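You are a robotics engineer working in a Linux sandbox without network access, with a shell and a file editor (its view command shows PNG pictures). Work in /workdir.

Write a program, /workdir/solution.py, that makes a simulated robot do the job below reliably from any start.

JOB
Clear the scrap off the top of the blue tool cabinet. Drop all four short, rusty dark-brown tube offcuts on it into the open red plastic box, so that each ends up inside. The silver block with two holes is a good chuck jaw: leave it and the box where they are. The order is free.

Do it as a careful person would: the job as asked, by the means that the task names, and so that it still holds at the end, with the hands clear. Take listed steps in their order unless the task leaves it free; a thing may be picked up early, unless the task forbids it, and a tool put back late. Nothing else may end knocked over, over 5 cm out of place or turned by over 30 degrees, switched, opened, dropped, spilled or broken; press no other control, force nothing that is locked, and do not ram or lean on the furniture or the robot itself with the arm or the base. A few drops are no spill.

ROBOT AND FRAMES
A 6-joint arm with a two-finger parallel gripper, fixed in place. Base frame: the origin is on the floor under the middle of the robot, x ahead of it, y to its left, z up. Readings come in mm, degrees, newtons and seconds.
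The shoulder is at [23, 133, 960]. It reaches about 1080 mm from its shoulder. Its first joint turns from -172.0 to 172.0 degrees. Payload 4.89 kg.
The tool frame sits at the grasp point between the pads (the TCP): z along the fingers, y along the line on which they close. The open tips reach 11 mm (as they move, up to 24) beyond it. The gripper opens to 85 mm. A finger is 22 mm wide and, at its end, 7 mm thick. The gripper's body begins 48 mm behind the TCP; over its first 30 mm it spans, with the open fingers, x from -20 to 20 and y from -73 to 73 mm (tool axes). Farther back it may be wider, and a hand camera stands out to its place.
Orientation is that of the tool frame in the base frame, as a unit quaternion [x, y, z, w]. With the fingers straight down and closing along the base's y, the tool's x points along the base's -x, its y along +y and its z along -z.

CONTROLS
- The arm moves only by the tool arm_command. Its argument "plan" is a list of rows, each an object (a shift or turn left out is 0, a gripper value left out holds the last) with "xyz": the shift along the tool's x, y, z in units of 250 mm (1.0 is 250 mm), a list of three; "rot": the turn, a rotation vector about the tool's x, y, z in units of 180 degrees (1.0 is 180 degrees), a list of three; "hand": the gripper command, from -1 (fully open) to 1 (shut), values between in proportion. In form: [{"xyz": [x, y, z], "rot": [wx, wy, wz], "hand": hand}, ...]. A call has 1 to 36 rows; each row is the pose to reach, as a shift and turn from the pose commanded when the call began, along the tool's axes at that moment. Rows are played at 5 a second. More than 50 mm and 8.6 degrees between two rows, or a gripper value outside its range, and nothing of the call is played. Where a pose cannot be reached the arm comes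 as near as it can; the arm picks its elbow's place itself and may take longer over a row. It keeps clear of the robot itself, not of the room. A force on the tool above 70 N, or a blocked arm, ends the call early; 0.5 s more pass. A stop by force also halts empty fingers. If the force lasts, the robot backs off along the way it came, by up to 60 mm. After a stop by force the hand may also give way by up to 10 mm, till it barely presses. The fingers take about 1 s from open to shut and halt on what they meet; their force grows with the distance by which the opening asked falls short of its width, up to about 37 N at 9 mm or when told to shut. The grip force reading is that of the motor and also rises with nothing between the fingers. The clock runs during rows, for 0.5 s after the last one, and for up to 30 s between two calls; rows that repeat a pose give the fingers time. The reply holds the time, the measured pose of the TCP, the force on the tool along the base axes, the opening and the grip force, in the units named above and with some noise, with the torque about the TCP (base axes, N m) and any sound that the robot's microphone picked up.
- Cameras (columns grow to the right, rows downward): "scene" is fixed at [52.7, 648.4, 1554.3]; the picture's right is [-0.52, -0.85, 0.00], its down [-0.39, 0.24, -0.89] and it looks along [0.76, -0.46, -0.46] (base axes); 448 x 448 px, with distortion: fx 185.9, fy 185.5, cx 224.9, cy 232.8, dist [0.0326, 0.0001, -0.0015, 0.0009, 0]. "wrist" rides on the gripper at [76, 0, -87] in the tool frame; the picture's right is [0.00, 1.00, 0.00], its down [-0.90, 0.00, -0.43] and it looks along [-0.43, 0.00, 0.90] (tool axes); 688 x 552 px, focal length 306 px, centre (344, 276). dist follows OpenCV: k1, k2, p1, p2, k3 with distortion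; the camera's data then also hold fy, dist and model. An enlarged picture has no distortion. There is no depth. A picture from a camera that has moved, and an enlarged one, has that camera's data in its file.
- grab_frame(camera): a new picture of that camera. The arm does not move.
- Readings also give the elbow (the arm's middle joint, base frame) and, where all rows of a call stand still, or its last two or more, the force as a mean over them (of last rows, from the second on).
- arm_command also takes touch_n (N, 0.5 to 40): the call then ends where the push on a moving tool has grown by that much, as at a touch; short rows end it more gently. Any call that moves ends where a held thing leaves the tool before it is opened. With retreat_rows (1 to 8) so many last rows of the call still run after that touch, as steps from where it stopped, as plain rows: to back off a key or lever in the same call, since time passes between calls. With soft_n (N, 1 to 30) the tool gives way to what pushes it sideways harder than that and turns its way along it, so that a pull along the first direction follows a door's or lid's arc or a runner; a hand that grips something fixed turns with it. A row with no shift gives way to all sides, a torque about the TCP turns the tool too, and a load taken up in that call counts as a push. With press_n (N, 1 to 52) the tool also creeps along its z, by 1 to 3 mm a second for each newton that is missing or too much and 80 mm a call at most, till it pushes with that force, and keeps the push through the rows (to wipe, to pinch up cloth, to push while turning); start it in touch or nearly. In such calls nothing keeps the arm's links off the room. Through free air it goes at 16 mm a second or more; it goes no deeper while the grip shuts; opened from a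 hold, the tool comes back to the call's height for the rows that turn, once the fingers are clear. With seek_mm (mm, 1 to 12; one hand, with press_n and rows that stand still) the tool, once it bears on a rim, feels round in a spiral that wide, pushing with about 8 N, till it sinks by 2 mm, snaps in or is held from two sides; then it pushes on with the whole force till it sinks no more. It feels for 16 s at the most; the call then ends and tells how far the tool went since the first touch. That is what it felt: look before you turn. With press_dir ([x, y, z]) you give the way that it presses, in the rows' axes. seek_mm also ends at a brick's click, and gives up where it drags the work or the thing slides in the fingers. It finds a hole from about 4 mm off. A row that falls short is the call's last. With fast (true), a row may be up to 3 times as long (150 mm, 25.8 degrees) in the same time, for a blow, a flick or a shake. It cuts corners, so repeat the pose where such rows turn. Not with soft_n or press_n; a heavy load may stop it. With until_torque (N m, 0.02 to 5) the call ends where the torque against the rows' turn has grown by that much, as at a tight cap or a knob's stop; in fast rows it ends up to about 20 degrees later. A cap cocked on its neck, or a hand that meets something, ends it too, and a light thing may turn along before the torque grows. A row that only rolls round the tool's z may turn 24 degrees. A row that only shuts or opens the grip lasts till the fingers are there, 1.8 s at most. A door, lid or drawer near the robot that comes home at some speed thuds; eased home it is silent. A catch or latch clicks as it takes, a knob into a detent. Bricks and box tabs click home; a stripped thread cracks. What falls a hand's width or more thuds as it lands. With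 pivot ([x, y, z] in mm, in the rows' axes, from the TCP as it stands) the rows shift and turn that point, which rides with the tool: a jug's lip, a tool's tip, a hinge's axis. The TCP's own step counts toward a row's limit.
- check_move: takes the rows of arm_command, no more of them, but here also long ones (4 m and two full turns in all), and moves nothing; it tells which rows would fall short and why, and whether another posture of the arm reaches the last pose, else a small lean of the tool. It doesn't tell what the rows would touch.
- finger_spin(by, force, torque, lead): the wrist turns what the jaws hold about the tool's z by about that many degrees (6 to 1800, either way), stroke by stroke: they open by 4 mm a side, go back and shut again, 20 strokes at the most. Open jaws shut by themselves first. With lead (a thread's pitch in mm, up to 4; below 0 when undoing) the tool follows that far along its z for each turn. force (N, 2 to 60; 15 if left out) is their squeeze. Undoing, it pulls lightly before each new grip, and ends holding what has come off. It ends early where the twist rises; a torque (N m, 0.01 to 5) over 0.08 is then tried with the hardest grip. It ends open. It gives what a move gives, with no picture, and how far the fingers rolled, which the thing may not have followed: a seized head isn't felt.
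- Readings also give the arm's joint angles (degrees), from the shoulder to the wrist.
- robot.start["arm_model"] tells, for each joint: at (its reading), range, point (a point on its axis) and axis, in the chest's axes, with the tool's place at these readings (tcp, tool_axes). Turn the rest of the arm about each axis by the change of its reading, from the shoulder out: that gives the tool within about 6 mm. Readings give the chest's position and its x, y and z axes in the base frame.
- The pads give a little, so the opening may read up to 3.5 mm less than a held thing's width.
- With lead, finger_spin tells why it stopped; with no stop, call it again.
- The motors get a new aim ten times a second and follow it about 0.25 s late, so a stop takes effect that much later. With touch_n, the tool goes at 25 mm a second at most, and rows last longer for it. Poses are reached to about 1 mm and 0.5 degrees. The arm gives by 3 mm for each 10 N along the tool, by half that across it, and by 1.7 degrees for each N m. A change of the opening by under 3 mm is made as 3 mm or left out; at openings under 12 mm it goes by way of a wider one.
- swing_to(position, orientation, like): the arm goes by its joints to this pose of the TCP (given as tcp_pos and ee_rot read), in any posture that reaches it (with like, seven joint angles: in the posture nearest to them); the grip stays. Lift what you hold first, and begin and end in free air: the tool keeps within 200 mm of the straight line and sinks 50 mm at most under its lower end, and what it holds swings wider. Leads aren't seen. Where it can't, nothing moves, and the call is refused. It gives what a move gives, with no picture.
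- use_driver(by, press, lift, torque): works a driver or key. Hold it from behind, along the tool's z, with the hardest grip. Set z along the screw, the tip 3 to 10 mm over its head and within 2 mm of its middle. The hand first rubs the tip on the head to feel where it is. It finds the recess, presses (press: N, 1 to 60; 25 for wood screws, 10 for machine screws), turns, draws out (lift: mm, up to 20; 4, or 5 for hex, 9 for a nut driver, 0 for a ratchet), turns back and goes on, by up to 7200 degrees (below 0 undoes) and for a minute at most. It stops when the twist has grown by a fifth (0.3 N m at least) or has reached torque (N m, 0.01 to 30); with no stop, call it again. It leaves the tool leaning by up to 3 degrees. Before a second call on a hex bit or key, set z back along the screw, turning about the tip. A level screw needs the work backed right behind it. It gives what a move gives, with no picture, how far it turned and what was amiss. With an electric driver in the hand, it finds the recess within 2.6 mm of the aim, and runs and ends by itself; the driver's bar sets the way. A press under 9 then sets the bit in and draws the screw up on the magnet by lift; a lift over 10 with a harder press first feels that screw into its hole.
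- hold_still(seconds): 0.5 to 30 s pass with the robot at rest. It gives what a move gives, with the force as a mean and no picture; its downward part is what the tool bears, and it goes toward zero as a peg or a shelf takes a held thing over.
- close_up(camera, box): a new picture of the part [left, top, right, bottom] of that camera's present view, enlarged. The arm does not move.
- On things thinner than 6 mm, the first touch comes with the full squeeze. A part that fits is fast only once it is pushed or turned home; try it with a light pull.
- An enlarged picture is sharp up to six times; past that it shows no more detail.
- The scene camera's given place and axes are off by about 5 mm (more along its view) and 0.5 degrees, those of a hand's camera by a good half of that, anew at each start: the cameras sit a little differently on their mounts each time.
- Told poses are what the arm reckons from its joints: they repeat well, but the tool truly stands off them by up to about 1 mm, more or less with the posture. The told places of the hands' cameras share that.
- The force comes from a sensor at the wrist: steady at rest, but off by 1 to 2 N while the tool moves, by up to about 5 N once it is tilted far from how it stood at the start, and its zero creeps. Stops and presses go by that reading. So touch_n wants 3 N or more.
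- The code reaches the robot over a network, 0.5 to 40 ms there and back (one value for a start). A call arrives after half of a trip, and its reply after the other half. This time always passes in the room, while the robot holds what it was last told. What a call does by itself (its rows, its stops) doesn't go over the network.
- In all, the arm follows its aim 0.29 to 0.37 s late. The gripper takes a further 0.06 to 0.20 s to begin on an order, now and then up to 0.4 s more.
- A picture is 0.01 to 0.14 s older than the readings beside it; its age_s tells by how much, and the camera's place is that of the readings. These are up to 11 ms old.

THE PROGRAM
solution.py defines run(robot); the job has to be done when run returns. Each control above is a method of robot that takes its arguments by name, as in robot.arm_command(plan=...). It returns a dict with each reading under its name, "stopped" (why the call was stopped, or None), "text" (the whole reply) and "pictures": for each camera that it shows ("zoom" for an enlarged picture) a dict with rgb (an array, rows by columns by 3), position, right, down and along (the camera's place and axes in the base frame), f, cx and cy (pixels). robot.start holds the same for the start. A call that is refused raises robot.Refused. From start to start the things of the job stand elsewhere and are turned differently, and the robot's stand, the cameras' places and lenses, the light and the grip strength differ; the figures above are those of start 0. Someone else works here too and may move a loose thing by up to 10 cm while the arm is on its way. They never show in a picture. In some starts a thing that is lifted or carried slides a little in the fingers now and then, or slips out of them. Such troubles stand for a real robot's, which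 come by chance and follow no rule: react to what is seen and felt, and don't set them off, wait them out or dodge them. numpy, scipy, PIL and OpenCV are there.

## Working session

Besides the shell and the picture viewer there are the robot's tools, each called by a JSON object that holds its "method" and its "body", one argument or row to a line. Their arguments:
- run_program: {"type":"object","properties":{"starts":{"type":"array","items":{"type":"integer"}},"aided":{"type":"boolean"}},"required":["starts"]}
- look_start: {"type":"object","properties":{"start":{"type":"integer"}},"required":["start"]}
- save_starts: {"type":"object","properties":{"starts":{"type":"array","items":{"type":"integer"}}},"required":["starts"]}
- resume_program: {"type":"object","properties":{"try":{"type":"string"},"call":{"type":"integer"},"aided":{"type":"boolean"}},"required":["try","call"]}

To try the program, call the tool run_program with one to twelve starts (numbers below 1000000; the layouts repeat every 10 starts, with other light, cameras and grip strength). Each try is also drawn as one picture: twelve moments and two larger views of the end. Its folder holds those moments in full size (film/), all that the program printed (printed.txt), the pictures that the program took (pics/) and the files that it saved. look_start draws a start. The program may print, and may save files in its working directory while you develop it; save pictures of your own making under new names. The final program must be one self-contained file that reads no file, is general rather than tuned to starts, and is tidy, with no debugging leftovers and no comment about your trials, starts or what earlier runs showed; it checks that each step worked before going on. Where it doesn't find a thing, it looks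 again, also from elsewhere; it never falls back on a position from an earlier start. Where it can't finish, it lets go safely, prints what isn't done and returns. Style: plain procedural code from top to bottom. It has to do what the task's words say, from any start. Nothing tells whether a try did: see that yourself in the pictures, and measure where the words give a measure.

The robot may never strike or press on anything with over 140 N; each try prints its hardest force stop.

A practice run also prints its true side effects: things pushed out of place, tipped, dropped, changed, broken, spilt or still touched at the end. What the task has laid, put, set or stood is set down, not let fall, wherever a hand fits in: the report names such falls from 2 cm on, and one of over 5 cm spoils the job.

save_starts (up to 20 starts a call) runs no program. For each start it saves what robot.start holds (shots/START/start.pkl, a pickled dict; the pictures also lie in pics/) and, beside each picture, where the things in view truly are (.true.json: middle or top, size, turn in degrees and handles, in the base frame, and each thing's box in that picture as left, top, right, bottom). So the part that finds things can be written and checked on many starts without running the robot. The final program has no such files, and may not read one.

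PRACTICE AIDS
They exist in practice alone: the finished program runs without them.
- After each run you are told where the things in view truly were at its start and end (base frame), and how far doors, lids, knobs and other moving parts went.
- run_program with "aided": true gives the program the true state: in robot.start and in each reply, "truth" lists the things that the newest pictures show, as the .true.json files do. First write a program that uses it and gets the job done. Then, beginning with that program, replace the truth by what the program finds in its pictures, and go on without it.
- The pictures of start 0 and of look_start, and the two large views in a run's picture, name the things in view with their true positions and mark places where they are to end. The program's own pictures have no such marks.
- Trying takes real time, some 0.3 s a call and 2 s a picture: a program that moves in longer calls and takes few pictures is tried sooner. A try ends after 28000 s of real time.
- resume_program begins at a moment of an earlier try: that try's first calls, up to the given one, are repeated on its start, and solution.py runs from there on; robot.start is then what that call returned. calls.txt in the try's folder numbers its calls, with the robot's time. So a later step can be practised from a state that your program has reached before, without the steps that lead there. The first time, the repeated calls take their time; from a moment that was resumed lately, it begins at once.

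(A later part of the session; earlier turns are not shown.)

{"method": "run_program", "body": {
  "starts": [12,19,13,8,11]
}}

```text
start 12: the program ran to its end; ended at 23 s after 10 calls; force stops 0; side effects: none; picture: runs/005_start12/film.png
truly, at the start (base frame, mm): rusty offcut middle [750.0, 137.0, 985.0], turned 172.0 degrees; scrap box middle [625.0, -280.0, 1045.0], turned 0.0 degrees; rusty offcut middle [597.0, 88.0, 989.0], turned 22.0 degrees; rusty offcut middle [834.0, -46.0, 1005.0], turned -90.0 degrees; rusty offcut middle [577.0, 159.0, 997.0], turned 73.0 degrees
truly, at the end (base frame, mm): rusty offcut middle [750.0, 137.0, 985.0], turned 172.0 degrees; scrap box middle [625.0, -280.0, 1045.0], turned 0.0 degrees; rusty offcut middle [597.0, 88.0, 989.0], turned 22.0 degrees; rusty offcut middle [834.0, -46.0, 1005.0], turned -90.0 degrees; rusty offcut middle [577.0, 159.0, 997.0], turned 73.0 degrees; soft chuck jaw middle [615.0, 40.0, 980.0], turned 0.0 degrees
back 880.2 tip 899.8 offset 19.6 [1.1, -1.2, 2.2] stopped in row 2: the force on the tool changed by as much as was asked; the commanded pose now lies on the row's line, as far along as the tool got [ 660.3 -152.9   90.2  334.   220.3  960.6] [ 624.6 -279.6   89.8  199.4  149.1 1131.4] [[597.1, 88.8, 1020.3], [749.8, 137.6, 1012.6], [577.2, 159.5, 1036.5], [834.0, -45.3, 1051.1]]

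start 19: the program ran to its end; ended at 23 s after 10 calls; force stops 0; side effects: none; picture: runs/005_start19/film.png
truly, at the start (base frame, mm): scrap box middle [650.0, -256.0, 1045.0], turned -177.0 degrees; rusty offcut middle [707.0, 6.0, 989.0], turned -58.0 degrees; rusty offcut middle [664.0, 129.0, 1005.0], turned -20.0 degrees; rusty offcut middle [549.0, 141.0, 997.0], turned 94.0 degrees
truly, at the end (base frame, mm): scrap box middle [650.0, -256.0, 1045.0], turned -177.0 degrees; rusty offcut middle [707.0, 6.0, 989.0], turned -58.0 degrees; rusty offcut middle [664.0, 129.0, 1005.0], turned -20.0 degrees; rusty offcut middle [549.0, 141.0, 997.0], turned 94.0 degrees; soft chuck jaw middle [700.0, 74.0, 980.0], turned 0.0 degrees
back 933.4 tip 950.2 offset 16.8 [-0.6, 2.1, 0.2] stopped in row 2: the force on the tool changed by as much as was asked; the commanded pose now lies on the row's line, as far along as the tool got [ 7.127e+02 -1.524e+02  1.000e-01  2.209e+02  3.355e+02  9.576e+02] [ 650.6 -255.8    3.4  149.2  199.9 1132.6] [[707.6, 6.3, 1020.2], [549.1, 140.5, 1036.1], [885.3, -228.3, 1009.6], [664.1, 129.0, 1051.9]]

start 13: the program ran to its end; ended at 22 s after 10 calls; force stops 0; side effects: none; picture: runs/005_start13/film.png
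truly, at the start (base frame, mm): rusty offcut middle [719.0, 156.0, 985.0], turned 99.0 degrees; scrap box middle [760.0, -241.0, 1045.0], turned 0.0 degrees; rusty offcut middle [579.0, 103.0, 989.0], turned -89.0 degrees; rusty offcut middle [959.0, 27.0, 1005.0], turned -81.0 degrees; rusty offcut middle [634.0, 65.0, 997.0], turned -8.0 degrees
truly, at the end (base frame, mm): rusty offcut middle [719.0, 156.0, 985.0], turned 99.0 degrees; scrap box middle [760.0, -241.0, 1045.0], turned 0.0 degrees; rusty offcut middle [579.0, 103.0, 989.0], turned -89.0 degrees; rusty offcut middle [959.0, 27.0, 1005.0], turned -81.0 degrees; rusty offcut middle [634.0, 65.0, 997.0], turned -8.0 degrees; soft chuck jaw middle [750.0, 79.0, 980.0], turned 0.0 degrees
back 977.5 tip 1000.1 offset 22.6 [-2.0, -0.2, -1.0] stopped in row 2: the force on the tool changed by as much as was asked; the commanded pose now lies on the row's line, as far along as the tool got [ 759.6 -150.6   90.1  330.5  218.1  963.9] [ 758.1 -238.7    0.   146.3  197.1 1136.3] [[634.1, 65.8, 1036.8], [579.4, 103.6, 1020.9], [718.6, 156.2, 1013.6], [955.4, 28.0, 1055.9]]

start 8: the program ran to its end; ended at 22 s after 10 calls; force stops 0; side effects: none; picture: runs/005_start8/film.png
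truly, at the start (base frame, mm): rusty offcut middle [780.0, -88.0, 985.0], turned -26.0 degrees; scrap box middle [705.0, -293.0, 1045.0], turned -87.0 degrees; rusty offcut middle [625.0, 74.0, 989.0], turned -156.0 degrees; rusty offcut middle [891.0, -27.0, 1005.0], turned -49.0 degrees; rusty offcut middle [626.0, -2.0, 997.0], turned -63.0 degrees
truly, at the end (base frame, mm): rusty offcut middle [780.0, -88.0, 985.0], turned -26.0 degrees; scrap box middle [705.0, -293.0, 1045.0], turned -87.0 degrees; rusty offcut middle [625.0, 74.0, 989.0], turned -156.0 degrees; rusty offcut middle [891.0, -27.0, 1005.0], turned -49.0 degrees; rusty offcut middle [626.0, -2.0, 997.0], turned -63.0 degrees; soft chuck jaw middle [735.0, -10.0, 980.0], turned 0.0 degrees
back 931.1 tip 950.3 offset 19.2 [-1.2, -2.2, -0.2] stopped in row 2: the force on the tool changed by as much as was asked; the commanded pose now lies on the row's line, as far along as the tool got [ 7.113e+02 -1.586e+02  3.000e-01  2.205e+02  2.890e+02  9.594e+02] [ 702.7 -292.3    2.6  198.6  147.5 1135. ] [[625.7, -1.7, 1034.0], [624.7, 74.5, 1018.0], [780.0, -88.1, 1009.7], [891.7, -27.2, 1048.7]]

start 11: the program ran to its end; ended at 23 s after 10 calls; force stops 0; side effects: none; picture: runs/005_start11/film.png
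truly, at the start (base frame, mm): rusty offcut middle [864.0, 208.0, 985.0], turned -98.0 degrees; scrap box middle [814.0, -230.0, 1045.0], turned 0.0 degrees; rusty offcut middle [563.0, 45.0, 989.0], turned -176.0 degrees; rusty offcut middle [939.0, 205.0, 1005.0], turned -158.0 degrees; rusty offcut middle [569.0, 128.0, 997.0], turned -8.0 degrees
truly, at the end (base frame, mm): rusty offcut middle [864.0, 208.0, 985.0], turned -98.0 degrees; scrap box middle [814.0, -230.0, 1045.0], turned 0.0 degrees; rusty offcut middle [563.0, 45.0, 989.0], turned -176.0 degrees; rusty offcut middle [939.0, 205.0, 1005.0], turned -158.0 degrees; rusty offcut middle [569.0, 128.0, 997.0], turned -8.0 degrees; soft chuck jaw middle [804.0, 90.0, 980.0], turned 0.0 degrees
truly, parts that move: top tool cabinet drawer slides from 0 (shut) to 375 (open) mm: 0 at the start, 0 to 0 on the way, 0 at the end
back 978.7 tip 1000.6 offset 21.9 [-1.9, -0.3, -1.7] stopped in row 2: the force on the tool changed by as much as was asked; the commanded pose now lies on the row's line, as far along as the tool got [ 760.1 -102.5   90.1  330.8  218.9  961.9] [ 8.1300e+02 -2.2960e+02 -1.0000e-01  1.4690e+02  1.9790e+02  1.1338e+03] [[563.3, 44.5, 1017.5], [863.5, 206.8, 1012.1], [569.4, 127.3, 1033.7], [934.3, 202.8, 1058.4], [844.5, 191.5, 1032.4]]
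```

```bash
cd /workdir/dev; ls; cat build.sh; wc -l *.py; cat a_base.py
```

```text
a_base.py
b_see.py
build.sh
c_plan.py
data.py
final.py
p1.py
p2.py
t1.py
t2.py
t3.py
t4.py
t5.py
t6.py
z_debug.py
#!/bin/bash
cd /workdir/dev
cat a_base.py b_see.py $(ls b2_*.py 2>/dev/null) c_plan.py > final.py
if [ "$1" = final ]; then cp final.py ../solution.py; else cat final.py z_debug.py > ../solution.py; fi
python3 -m py_compile ../solution.py && rm -rf ../__pycache__
   249 a_base.py
   329 b_see.py
   336 c_plan.py
    10 data.py
   914 final.py
    85 p1.py
    64 p2.py
    15 t1.py
    19 t2.py
    30 t3.py
    17 t4.py
    32 t5.py
    29 t6.py
    43 z_debug.py
  2172 total
"""Clear four rusty tube offcuts off a tool cabinet into the red box that stands on it.

The hand camera surveys the cabinet top. Each offcut is then gripped in a pose that keeps the
hand and arm clear of everything else, lowered into the box and let go on its floor.
Lengths are in mm and angles in degrees, in the base frame. A pose is (position, axes).
"""
import itertools

import cv2
import numpy as np
from scipy.ndimage import map_coordinates
from scipy.optimize import least_squares
from scipy.spatial.transform import Rotation

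OFFCUTS = 4
TUBE_RADIUS = 15.0
RING_RADIUS = 13.75           # middle of the bright sawn face
TUBE_LENGTHS = (35.0, 110.0)  # shortest and longest thing that is taken for an offcut
NOMINAL_TOP = 960.0           # the nominal heights only seed the fits
NOMINAL_BOX_HEIGHT = 170.0
NOMINAL_JAW_HEIGHT = 40.0
BOX_FLOOR = 4.0

UP = np.array([0.0, 0.0, 1.0])
FINGERS_DOWN = np.diag([-1.0, 1.0, -1.0])
FULL_OPENING = 85.0
TOUCH_N = 6.0
GOOD_GAP, LEAST_GAP = 13.0, 4.0
MOST_ATTEMPTS = 20


# ---------------------------------------------------------------- geometry

def unit(vector):
    return np.asarray(vector, float) / np.linalg.norm(vector)


def turn(axis, degrees):
    return Rotation.from_euler(axis, degrees, degrees=True).as_matrix()


def heading(vector):
    return np.degrees(np.arctan2(vector[1], vector[0]))


def make_block(x, y, yaw, half_x, half_y, top):
    """An upright cuboid: the cabinet, the box or the jaw."""
    return {"centre": np.array([x, y]), "yaw": yaw, "half": np.array([half_x, half_y]), "top": top}


def block_values(block):
    return np.array([*block["centre"], block["yaw"], *block["half"], block["top"]])


def block_around(points, top):
    (x, y), (size_x, size_y), yaw = cv2.minAreaRect(np.float32(points[:, :2]))
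    return make_block(x, y, yaw, size_x / 2, size_y / 2, top)


def in_block_frame(block, points):
    return (np.asarray(points)[..., :2] - block["centre"]) @ turn("z", block["yaw"])[:2, :2]


def from_block_frame(block, local, z):
    flat = block["centre"] + np.asarray(local) @ turn("z", block["yaw"])[:2, :2].T
    return np.concatenate([flat, np.full(flat.shape[:-1] + (1,), z)], -1)


def block_corners(block, bottom):
    local = block["half"] * [[1, 1], [-1, 1], [-1, -1], [1, -1]]
    return np.vstack([from_block_frame(block, local, z) for z in (block["top"], bottom)])


def block_grid(block, z, step, inset):
    ranges = [np.linspace(inset - h, h - inset, max(2, int(2 * (h - inset) / step) + 1)) for h in block["half"]]
    return from_block_frame(block, list(itertools.product(*ranges)), z)


def combine(a, b):
    """Signed distance to the intersection of two shapes whose distances are at right angles."""
    return np.hypot(np.maximum(a, 0), np.maximum(b, 0)) + np.minimum(np.maximum(a, b), 0)


def footprint_distance(block, points):
    beyond = np.abs(in_block_frame(block, points)) - block["half"]
    return combine(beyond[..., 0], beyond[..., 1])


def make_tube(centre, axis, length):
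    return {"centre": np.asarray(centre, float), "axis": unit(axis), "length": float(length)}


def stands(tube):
    return abs(tube["axis"][2]) > 0.9


def tube_top(tube):
    return tube["centre"] + tube["axis"] * tube["length"] / 2


def tube_distance(tube, points):
    offset = points - tube["centre"]
    along = offset @ tube["axis"]
    across = np.linalg.norm(offset - along[..., None] * tube["axis"], axis=-1)
    return combine(across - TUBE_RADIUS, np.abs(along) - tube["length"] / 2)


def circle(normal, count):
    first = unit(np.cross(normal, [1.0, 0.0, 0.0] if abs(normal[2]) > 0.7 else UP))
    angles = np.linspace(0, 2 * np.pi, count, endpoint=False)[:, None]
    return np.cos(angles) * first + np.sin(angles) * np.cross(normal, first)


def tube_points(tube, slices=7):
    middles = tube["centre"] + np.outer(np.linspace(-0.5, 0.5, slices) * tube["length"], tube["axis"])
    return (middles[:, None] + TUBE_RADIUS * circle(tube["axis"], 16)).reshape(-1, 3)


# ---------------------------------------------------------------- the hand and the arm

def fingertip(opening):
    """How far the tips reach beyond the TCP; they swing on 57 mm links."""
    return np.sqrt(57.0 ** 2 - (opening / 2 - 6) ** 2) - 33.0


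def finger_cuboids(opening):
    """Fingers, their linkage and the palm as (x0, x1, y0, y1, z0, z1) in the tool frame."""
    y, tip = opening / 2, fingertip(opening)
    finger = [(-11, 11, y, y + 7, tip - 38, tip),
              (-8, 8, y + 7, y + 14, tip - 38, tip - 6),
              (-15, 15, y, y + 20, tip - 46, tip - 38),
              (-18, 18, y, y + 33, tip - 62, tip - 45),
              (-20, 20, 6, max(y + 33, 63), -64, min(tip - 62, -44)),
              (-20, 20, 6, max(y + 30, 69), -95, -64)]
    mirrored = [(x0, x1, -y1, -y0, z0, z1) for x0, x1, y0, y1, z0, z1 in finger]
    return finger + mirrored + [(-20, 20, -42, 42, -103, -48)]


def hand_points(opening):
    """Points on the surface of the whole hand, camera included, in the tool frame."""
    housing, bracket, camera = (-55, -36, -18, 18, -122, -84), (36, 70, -6, 6, -128, -103), (62, 98, -14, 14, -117, -83)
    parts = []
    for cuboid in finger_cuboids(opening) + [housing, bracket, camera]:
        low, high = np.array(cuboid[0::2], float), np.array(cuboid[1::2], float)
        grid = np.array(list(itertools.product(*[np.linspace(a, b, int((b - a) / 9) + 2) for a, b in zip(low, high)])))
        parts.append(grid[(np.isclose(grid, low) | np.isclose(grid, high)).any(1)])
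    parts += [38.5 * circle(UP, 24) + [0, 0, z] for z in range(-102, -200, -8)]
    return np.vstack(parts)


def arm_geometry(start):
    model = start["arm_model"]
    point, axis = np.array(model["point"]), np.array(model["axis"])
    elbow = point[3] - point[1]
    tool_z = np.array(model["tool_axes"])[:, 2]
    to_tcp = np.array(model["tcp"]) - point[5]
    return {"base": np.array(start["chest position"]) + point[0],
            "upper": np.linalg.norm(np.cross(elbow, axis[1])),
            "fore": np.linalg.norm(np.cross(point[4] - point[3], axis[1])),
            "side": (point[5] - point[0]) @ axis[1],
            "wrist": np.linalg.norm(np.cross(to_tcp, tool_z)),
            "hand": to_tcp @ tool_z}


def posture(arm, pose):
    """The elbow-up posture for a pose: spare reach, first and last joint, and balls that cover the links."""
    position, axes = pose
    wrist = position - arm["hand"] * axes[:, 2]
    offset = wrist - arm["base"]
    pan = heading(offset) - np.degrees(np.arcsin(min(1.0, arm["side"] / np.hypot(*offset[:2]))))
    outward, sideways = turn("z", pan)[:, 0], turn("z", pan)[:, 1]
    link = unit(np.cross(axes[:, 2], sideways))
    knee = wrist - arm["wrist"] * link
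    forearm_end = knee - arm["side"] * sideways
    span = np.linalg.norm(forearm_end - arm["base"])
    chord = (forearm_end - arm["base"]) / span
    foot = min(arm["upper"], (arm["upper"] ** 2 - arm["fore"] ** 2 + span ** 2) / (2 * span))
    elbow = arm["base"] + foot * chord + np.sqrt(arm["upper"] ** 2 - foot ** 2) * np.cross(chord, sideways)
    roll = np.degrees(np.arctan2(np.cross(axes[:, 0], link) @ axes[:, 2], -link @ axes[:, 0]))
    links = [(wrist + 60 * axes[:, 2], wrist - 30 * axes[:, 2], 46, 4), (wrist, knee - 25 * link, 46, 5),
             (knee, forearm_end - 25 * sideways, 48, 6), (forearm_end, elbow, 50, 12),
             (elbow + arm["side"] * sideways, arm["base"] + arm["side"] * sideways, 65, 10)]
    return {"spare": arm["upper"] + arm["fore"] - span, "pan": pan, "roll": roll,
            "balls": np.vstack([np.linspace(a, b, count) for a, b, _, count in links]),
            "radii": np.concatenate([np.full(count, radius) for _, _, radius, count in links])}


def within_reach(stance):
    return stance["spare"] > 7 and abs(stance["roll"]) < 165


def lean_and_yaw(arm, pose):
    """An orientation as a lean from the vertical and a yaw that is unwound like the last joint."""
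    normal = np.cross(-UP, pose[1][:, 2])
    lean = normal / max(np.linalg.norm(normal), 1e-9) * np.arccos(np.clip(-pose[1][2, 2], -1, 1))
    yaw = heading(Rotation.from_rotvec(-lean).apply(pose[1][:, 1])) - 90
    stance = posture(arm, pose)
    return np.array([*lean, yaw + 360 * np.round((stance["pan"] - stance["roll"] - yaw) / 360)])


def poses_between(arm, start, goal, step_mm, step_degrees):
    first, last = lean_and_yaw(arm, start), lean_and_yaw(arm, goal)
    degrees = np.hypot(np.degrees(np.linalg.norm(last[:3] - first[:3])), last[3] - first[3])
    count = int(max(1, np.ceil(np.linalg.norm(goal[0] - start[0]) / step_mm), np.ceil(degrees / step_degrees)))
    poses = []
    for share in np.arange(1, count + 1) / count:
        angles = first + share * (last - first)
        axes = Rotation.from_rotvec(angles[:3]).as_matrix() @ turn("z", angles[3]) @ FINGERS_DOWN
        poses.append((start[0] + share * (goal[0] - start[0]), axes))
    return poses


def present_pose(job):
    reading = job["reading"]
    return np.array(reading["tcp_pos"], float), Rotation.from_quat(reading["ee_rot"]).as_matrix()


def grip_command(opening):
    return float(np.clip(1 - 2 * opening / FULL_OPENING, -1, 1))


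def move(job, waypoints, opening=None, touch=False, step_mm=40.0):
    """Go through the waypoints; with touch, slowly and ending at any contact. True if it arrived."""
    poses = [present_pose(job)]
    for waypoint in waypoints:
        poses += poses_between(job["arm"], poses[-1], waypoint, step_mm, 7.5)
    poses = poses[1:] + poses[-1:]
    for first in range(0, len(poses), 36):
        position, axes = present_pose(job)
        rows = [{"xyz": (axes.T @ (p - position) / 250).tolist(),
                 "rot": (Rotation.from_matrix(axes.T @ a).as_rotvec() / np.pi).tolist()}
                for p, a in poses[first:first + 36]]
        if opening is not None:
            rows[0]["hand"] = grip_command(opening)
        options = {"touch_n": TOUCH_N} if touch else {}
        job["reading"] = job["robot"].arm_command(plan=rows, **options)
        if job["reading"]["stopped"] or np.linalg.norm(present_pose(job)[0] - poses[first:first + 36][-1][0]) > 8:
            return False
    return True


def set_grip(job, opening):
    job["reading"] = job["robot"].arm_command(plan=[{"hand": grip_command(opening)}] * 3)


def holds_something(job):
    return job["reading"]["grip_width"] > 15 and job["reading"]["grasp_force"] > 8
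```

```bash
cd /workdir/dev; cat b_see.py
```

```text
# ---------------------------------------------------------------- pictures

def project(view, points):
    local = (np.asarray(points, float) - view["position"]) @ view["axes"]
    return view["centre"] + view["f"] * local[..., :2] / np.maximum(local[..., 2:], 1.0)


def rays(view, pixels):
    flat = (np.asarray(pixels, float) - view["centre"]) / view["f"]
    directions = flat @ view["axes"][:, :2].T + view["axes"][:, 2]
    return directions / np.linalg.norm(directions, axis=-1, keepdims=True)


def on_level(view, pixels, z):
    directions = rays(view, pixels)
    return view["position"] + directions * (z - view["position"][2]) / np.minimum(directions[..., 2:], -0.05)


def sample(image, pixels, order=0):
    return map_coordinates(image, [pixels[..., 1], pixels[..., 0]], order=order)


def pixels_of(mask):
    return np.argwhere(mask)[:, ::-1]


def grow(mask, pixels):
    kernel = cv2.getStructuringElement(cv2.MORPH_ELLIPSE, (2 * pixels + 1, 2 * pixels + 1))
    return cv2.dilate(mask.astype(np.uint8), kernel) > 0


def patches(mask, least_area):
    """The connected parts of a mask, largest first."""
    _, labels, stats, _ = cv2.connectedComponentsWithStats(mask.astype(np.uint8), connectivity=4)
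    areas = stats[1:, cv2.CC_STAT_AREA]
    return [labels == k + 1 for k in np.argsort(-areas) if areas[k] >= least_area]


def silhouette(view, points):
    mask = np.zeros(view["rgb"].shape[:2], np.uint8)
    corners = np.clip(project(view, points) * 8, -8e4, 8e4).round().astype(np.int32)
    return cv2.fillConvexPoly(mask, cv2.convexHull(corners), 1, shift=3) > 0


def remount(view, mount):
    """The view with the camera's small mounting error (shift, turn) taken into account."""
    position, axes = view["told"]
    return dict(view, position=position + axes @ mount[:3],
                axes=axes @ Rotation.from_rotvec(mount[3:], degrees=True).as_matrix())


def look(job):
    """A picture from the hand camera, with masks of what the fingers leave free and of its colours."""
    picture = job["robot"].grab_frame(camera="wrist")["pictures"]["wrist"]
    axes = np.column_stack([picture["right"], picture["down"], picture["along"]])
    view = remount({"rgb": cv2.GaussianBlur(picture["rgb"].astype(np.float32), (0, 0), 0.7), "f": picture["f"],
                    "centre": np.array([picture["cx"], picture["cy"]]) - 0.5,
                    "told": (np.array(picture["position"], float), axes)}, job["mount"])
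    position, tool = present_pose(job)
    hand = np.zeros(view["rgb"].shape[:2], bool)
    for x0, x1, y0, y1, z0, z1 in finger_cuboids(job["reading"]["grip_width"]):
        hand |= silhouette(view, position + np.array(list(itertools.product((x0, x1), (y0, y1), (z0, z1)))) @ tool.T)
    free = np.pad(~grow(hand, 9)[2:-2, 2:-2], 2)
    r, g, b = cv2.split(view["rgb"])
    red = (r > 1.5 * np.maximum(g, b)) & (r > 45) & (g < 1.25 * b + 12)
    blue = (b > 1.5 * r + 10) & (b > 1.12 * g) & (b > 60)
    dark = (view["rgb"].max(2) < 100) & ~red & ~blue
    return dict(view, free=free, red=red & free, blue=blue & free, dark=dark & free)


def in_sight(job, view, points):
    """Which points lie in the free part of the picture and are not hidden by a wall of the box."""
    box = job["box"]
    shares = np.clip((box["top"] - points[:, 2]) / (view["position"][2] - points[:, 2]), 0, 1)
    steps = points + (np.linspace(0, 1, 8)[:, None] * shares)[..., None] * (view["position"] - points)
    inside = footprint_distance(box, steps) < 0
    return (inside == inside[0]).all(0) & sample(view["free"], project(view, points))


# ---------------------------------------------------------------- the cabinet, the box and the jaw

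def thin_out(points, count=250):
    return points[::len(points) // count + 1]


def box_outline(view):
    """Pixels on the outline of the red box."""
    found = patches(view["red"], 2500)
    if not found:
        return np.zeros((0, 2))
    redness = view["rgb"][..., 0] - view["rgb"][..., 1:].mean(2)
    window = np.ones((7, 7))
    red = grow(found[0], 2) & (redness > (cv2.dilate(redness, window) + cv2.erode(redness, window).clip(None, 0)) / 2)
    hull = cv2.fillConvexPoly(np.zeros(red.shape, np.uint8), cv2.convexHull(pixels_of(red)), 1) > 0
    return thin_out(pixels_of(red & grow(~hull, 1) & ~grow(~view["free"], 4)))


def outline_errors(box, bottom, view, pixels):
    """How many pixels each outline pixel lies outside the box's silhouette."""
    corners = block_corners(box, bottom) - view["position"]
    edges = np.array([(k + level, (k + 1) % 4 + level) for k in range(4) for level in (0, 4)]
                     + [(k, k + 4) for k in range(4)])
    normals = np.cross(corners[edges[:, 0]], corners[edges[:, 1]])
    normals = np.vstack([normals, -normals])
    normals /= np.linalg.norm(normals, axis=1, keepdims=True)
    sides = normals[(normals @ corners.T).max(1) < 1e-3]
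    if not len(sides):
        return np.full(len(pixels), 50.0)
    return view["f"] * (rays(view, pixels) @ sides.T).max(1) + 0.3


def fit_block(seed, errors, spread):
    """Fit a block robustly; spread says how far each of its values may be expected to be off."""
    values = block_values(seed)

    def residuals(change):
        return np.concatenate([errors(make_block(*(values + change))), change / spread])

    change = np.zeros(6)
    for loss, scale in (("soft_l1", 2.0), ("cauchy", 1.0)):
        change = least_squares(residuals, change, loss=loss, f_scale=scale, x_scale=spread, max_nfev=60).x
    return make_block(*(values + change))


def fit_box(job, seed, views, resize):
    outlines = [(view, box_outline(view)) for view in views]

    def errors(box):
        return np.concatenate([outline_errors(box, job["cabinet"]["top"], view, pixels) for view, pixels in outlines])

    if resize:
        return fit_block(seed, errors, np.array([50, 50, 20, 30, 30, 3]))
    moved = fit_block(seed, errors, np.array([50, 50, 20, 0.001, 0.001, 0.001]))
    return dict(seed, centre=moved["centre"], yaw=moved["yaw"])


def box_agrees(job, view):
    pixels = box_outline(view)
    if len(pixels) < 30:
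        return in_sight(job, view, block_grid(job["box"], job["box"]["top"], 30, 10)).mean() < 0.15
    return np.mean(np.abs(outline_errors(job["box"], job["cabinet"]["top"], view, pixels)) > 5) < 0.2


def guess_box(view):
    """The box's footprint from one view: the places that look red at rim height and at mat height."""
    found = patches(view["red"], 2500)
    if not found:
        return None
    red, top = pixels_of(found[0]), NOMINAL_TOP + NOMINAL_BOX_HEIGHT
    hulls = [cv2.convexHull(np.float32(on_level(view, red, z)[:, :2])) for z in (top, NOMINAL_TOP)]
    area, common = cv2.intersectConvexConvex(*hulls)
    return block_around(common.reshape(-1, 2), top) if area > 200 ** 2 else None


def mat_border(view):
    """Pixels where the black mat meets the cabinet's blue lip."""
    grey = view["dark"] & (np.ptp(view["rgb"], axis=2) < 0.3 * view["rgb"].max(2) + 4)
    found = patches(cv2.morphologyEx(np.uint8(grey), cv2.MORPH_OPEN, np.ones((5, 5))), 6000)
    if not found:
        return np.zeros((0, 2))
    return thin_out(pixels_of(grow(found[0], 2) & view["dark"] & grow(view["blue"], 1)))


def fit_cabinet(box, views):
    """The mat's rectangle and height; a side that the box hides is taken to be at the box."""
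    borders = [(view, mat_border(view)) for view in views]
    points = np.vstack([on_level(view, pixels, NOMINAL_TOP) for view, pixels in borders])
    if len(points) < 80:
        return None

    def errors(cabinet):
        return np.concatenate([footprint_distance(cabinet, on_level(view, pixels, cabinet["top"]))
                               * view["f"] / (view["position"][2] - cabinet["top"]) for view, pixels in borders])

    seed = block_around(np.vstack([points, block_corners(box, NOMINAL_TOP)]), NOMINAL_TOP)
    return fit_block(seed, errors, np.array([50, 50, 20, 30, 30, 3 if len(views) > 1 else 0.001]))


def find_jaw(job, view):
    """The silver block as a bright, grey, oblong patch on the mat, or None."""
    top = job["cabinet"]["top"] + NOMINAL_JAW_HEIGHT
    low, high = view["rgb"].min(2), view["rgb"].max(2)
    bright = np.uint8((low > 95) & (low > 0.7 * high) & view["free"])
    for patch in patches(cv2.morphologyEx(bright, cv2.MORPH_OPEN, np.ones((5, 5))), 150):
        around = grow(patch, 5) & ~grow(patch, 2)
        if view["free"][around].all() and view["dark"][around].mean() > 0.5:
            jaw = block_around(on_level(view, pixels_of(patch), top), top)
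            on_mat = footprint_distance(job["cabinet"], jaw["centre"]) < 0 < footprint_distance(job["box"], jaw["centre"])
            if on_mat and 10 < jaw["half"].min() < 35 and 25 < jaw["half"].max() < 60:
                return jaw
    return None


# ---------------------------------------------------------------- standing offcuts

def fit_ring(view, light, centre, radius):
    """Refine a level ring along spokes. Returns where its centre is, judged by its size, or None."""
    spokes = circle(UP, 36)
    basis = np.column_stack([spokes[:, :2], np.ones(36)])
    for reach in (3.5, 2.5):
        offsets = np.arange(-reach - 4, reach + 4.01, 0.25)
        pixels = project(view, centre + spokes[:, None] * (radius + offsets)[None, :, None])
        profile, seen = sample(light, pixels, 1), sample(view["free"], pixels).all(1)
        inner, middle, outer = profile[:, :-32], profile[:, 16:-16], profile[:, 32:]
        crest = (2 * middle - inner - outer).argmax(1)
        has_crest = seen & (np.minimum(middle - inner, middle - outer)[np.arange(36), crest] > 0.1)
        if has_crest.sum() < 6 or seen.sum() < 22:
            return None
        slope = (profile[:, 12:-20] - profile[:, 8:-24]).clip(0)
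        bore = (slope > 0.6 * slope.max(1, keepdims=True)).argmax(1)
        found = offsets[16:-16][0] + 0.25 * np.where(has_crest, crest, bore + np.median((crest - bore)[has_crest]))
        weight = np.where(has_crest, 1.0, 0.5) * seen
        fit = least_squares(lambda p: weight * (basis @ p - found), np.zeros(3), loss="cauchy", f_scale=0.4)
        centre, radius = centre + [*fit.x[:2], 0], radius + fit.x[2]
    rise = (middle - inner)[seen, middle.shape[1] // 2]
    if np.quantile(rise, 0.25) < 0.28 or np.mean(np.abs(basis @ fit.x - found)[seen] < 1.0) < 0.65:
        return None
    return {"view": view, "pixel": project(view, centre), "trust": 0.25 + 0.75 * has_crest.mean() ** 3,
            "point": view["position"] + (centre - view["position"]) * RING_RADIUS / radius}


def find_rings(job, view):
    """The bright sawn faces on top of standing offcuts."""
    cabinet, eye = job["cabinet"], view["position"]
    level = cabinet["top"] + 70
    corners = block_corners(cabinet, 0)
    xs, ys = [np.arange(corners[:, k].min() - 60, corners[:, k].max() + 60) for k in (0, 1)]
    grid = np.stack(np.broadcast_arrays(xs[:, None], ys[None, :], level), -1)
    pixels = project(view, grid).astype(np.float32)
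    light = np.log(view["rgb"][..., :2].mean(2) + 15)
    plan = np.pad(cv2.remap(light, pixels[..., 0], pixels[..., 1], cv2.INTER_LINEAR), 40, mode="edge")

    def shifted(offset):
        row, column = np.round(40 + offset[:2]).astype(int)
        return plan[row:row + len(xs), column:column + len(ys)]

    smallest, largest = [RING_RADIUS * (eye[2] - level) / max(eye[2] - cabinet["top"] - h, 60) for h in TUBE_LENGTHS]
    radii = np.arange(smallest + 0.4, min(largest, 25) + 0.5, 1.0)
    scores = np.array([np.mean([np.tanh(4 * (shifted(r * s) - shifted((r - 4.5) * s)))
                                + np.tanh(4 * (shifted(r * s) - shifted((r + 4.5) * s)).clip(0))
                                for s in circle(UP, 20)], 0) for r in radii])
    score = scores.max(0) * sample(view["free"], pixels)
    rings = []
    for _ in range(25):
        row, column = np.unravel_index(score.argmax(), score.shape)
        if score[row, column] < 0.7:
            break
        score[max(row - 12, 0):row + 13, max(column - 12, 0):column + 13] = 0
        ring = fit_ring(view, light, grid[row, column], radii[scores[:, row, column].argmax()])
        if (ring and TUBE_LENGTHS[0] < ring["point"][2] - cabinet["top"] < TUBE_LENGTHS[1] + 10
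                and footprint_distance(cabinet, ring["point"]) < 5
                and in_sight(job, view, ring["point"] + RING_RADIUS * circle(UP, 8)).mean() > 0.4):
            rings.append(ring)
    return rings


def ring_errors(ring, point, mount):
    """How far a point is off a ring's line of sight, and off its distance, in expected errors."""
    view = remount(ring["view"], mount)
    direction = rays(view, ring["pixel"])
    offset = point - view["position"]
    distance = np.linalg.norm(ring["point"] - ring["view"]["position"])
    sideways = (offset - (offset @ direction) * direction) / (0.3 + distance / 1000)
    return ring["trust"] * np.array([*sideways, (offset @ direction - distance) / (0.012 * distance)])


def locate(rings, mount):
    return least_squares(lambda point: np.concatenate([ring_errors(ring, point, mount) for ring in rings]),
                         rings[-1]["point"], loss="soft_l1").x


def group_rings(rings):
    """Gather the rings of several views that belong to one offcut."""
    groups = []
    for ring in sorted(rings, key=lambda ring: -ring["trust"]):
        for group in groups:
            if np.linalg.norm((ring["point"] - group[0]["point"]) * [1, 1, 0.6]) < 22:
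                group.append(ring)
                break
        else:
            groups.append([ring])
    return groups


def sight_pads(job, view):
    """The light flanks of the two open finger pads: the view, their middles and where these appear in it."""
    position, tool = present_pose(job)
    opening = job["reading"]["grip_width"]
    light = np.log(view["rgb"].min(2) + 15)

    def flank(across, along):
        local = [(11, side * (opening / 2 + 0.3 + y), fingertip(opening) - z) for side in (1, -1) for y in across for z in along]
        return position + np.array(local) @ tool.T

    lengthwise = np.linspace(9, 36, 8)
    steps = [(flank([2.2], lengthwise), flank([0.6], lengthwise)), (flank([6.0], lengthwise), flank([7.6], lengthwise)),
             (flank([3, 4, 5], [36.5]), flank([3, 4, 5], [38.5]))]
    shift = np.zeros(3)
    for reach, count in ((12, 25), (1, 9)):
        shifts = shift + np.array(list(itertools.product(np.linspace(-reach, reach, count), repeat=3)))
        moved = (shifts @ view["axes"].T)[:, None]
        contrast = sum(np.tanh(sample(light, project(view, on - moved), 1) - sample(light, project(view, off - moved), 1)).mean(1)
                       for on, off in steps)
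        shift = shifts[contrast.argmax()]
    middles = flank([4], [10, 36])
    return view, middles, project(view, middles - view["axes"] @ shift)


def calibrate(pads, rings):
    """The camera's mounting error that best explains the pads and the sightings of each ring."""
    pad_view, pad_points, pad_pixels = pads
    groups = [group for group in group_rings(rings) if len(group) > 1]

    def residuals(values):
        mount, points = values[:6], values[6:].reshape(-1, 3)
        return np.concatenate([mount / [3, 3, 4, 0.3, 0.3, 0.3],
                               (project(remount(pad_view, mount), pad_points) - pad_pixels).ravel() / 1.5]
                              + [ring_errors(ring, point, mount) for group, point in zip(groups, points) for ring in group])

    seed = np.concatenate([np.zeros(6)] + [group[0]["point"] for group in groups])
    return least_squares(residuals, seed, loss="soft_l1", f_scale=1.5).x[:6]


def standing_tube(job, rings):
    top = locate(rings, job["mount"])
    length = top[2] - job["cabinet"]["top"]
    return dict(make_tube(top - UP * length / 2, UP, length), rings=rings)
```

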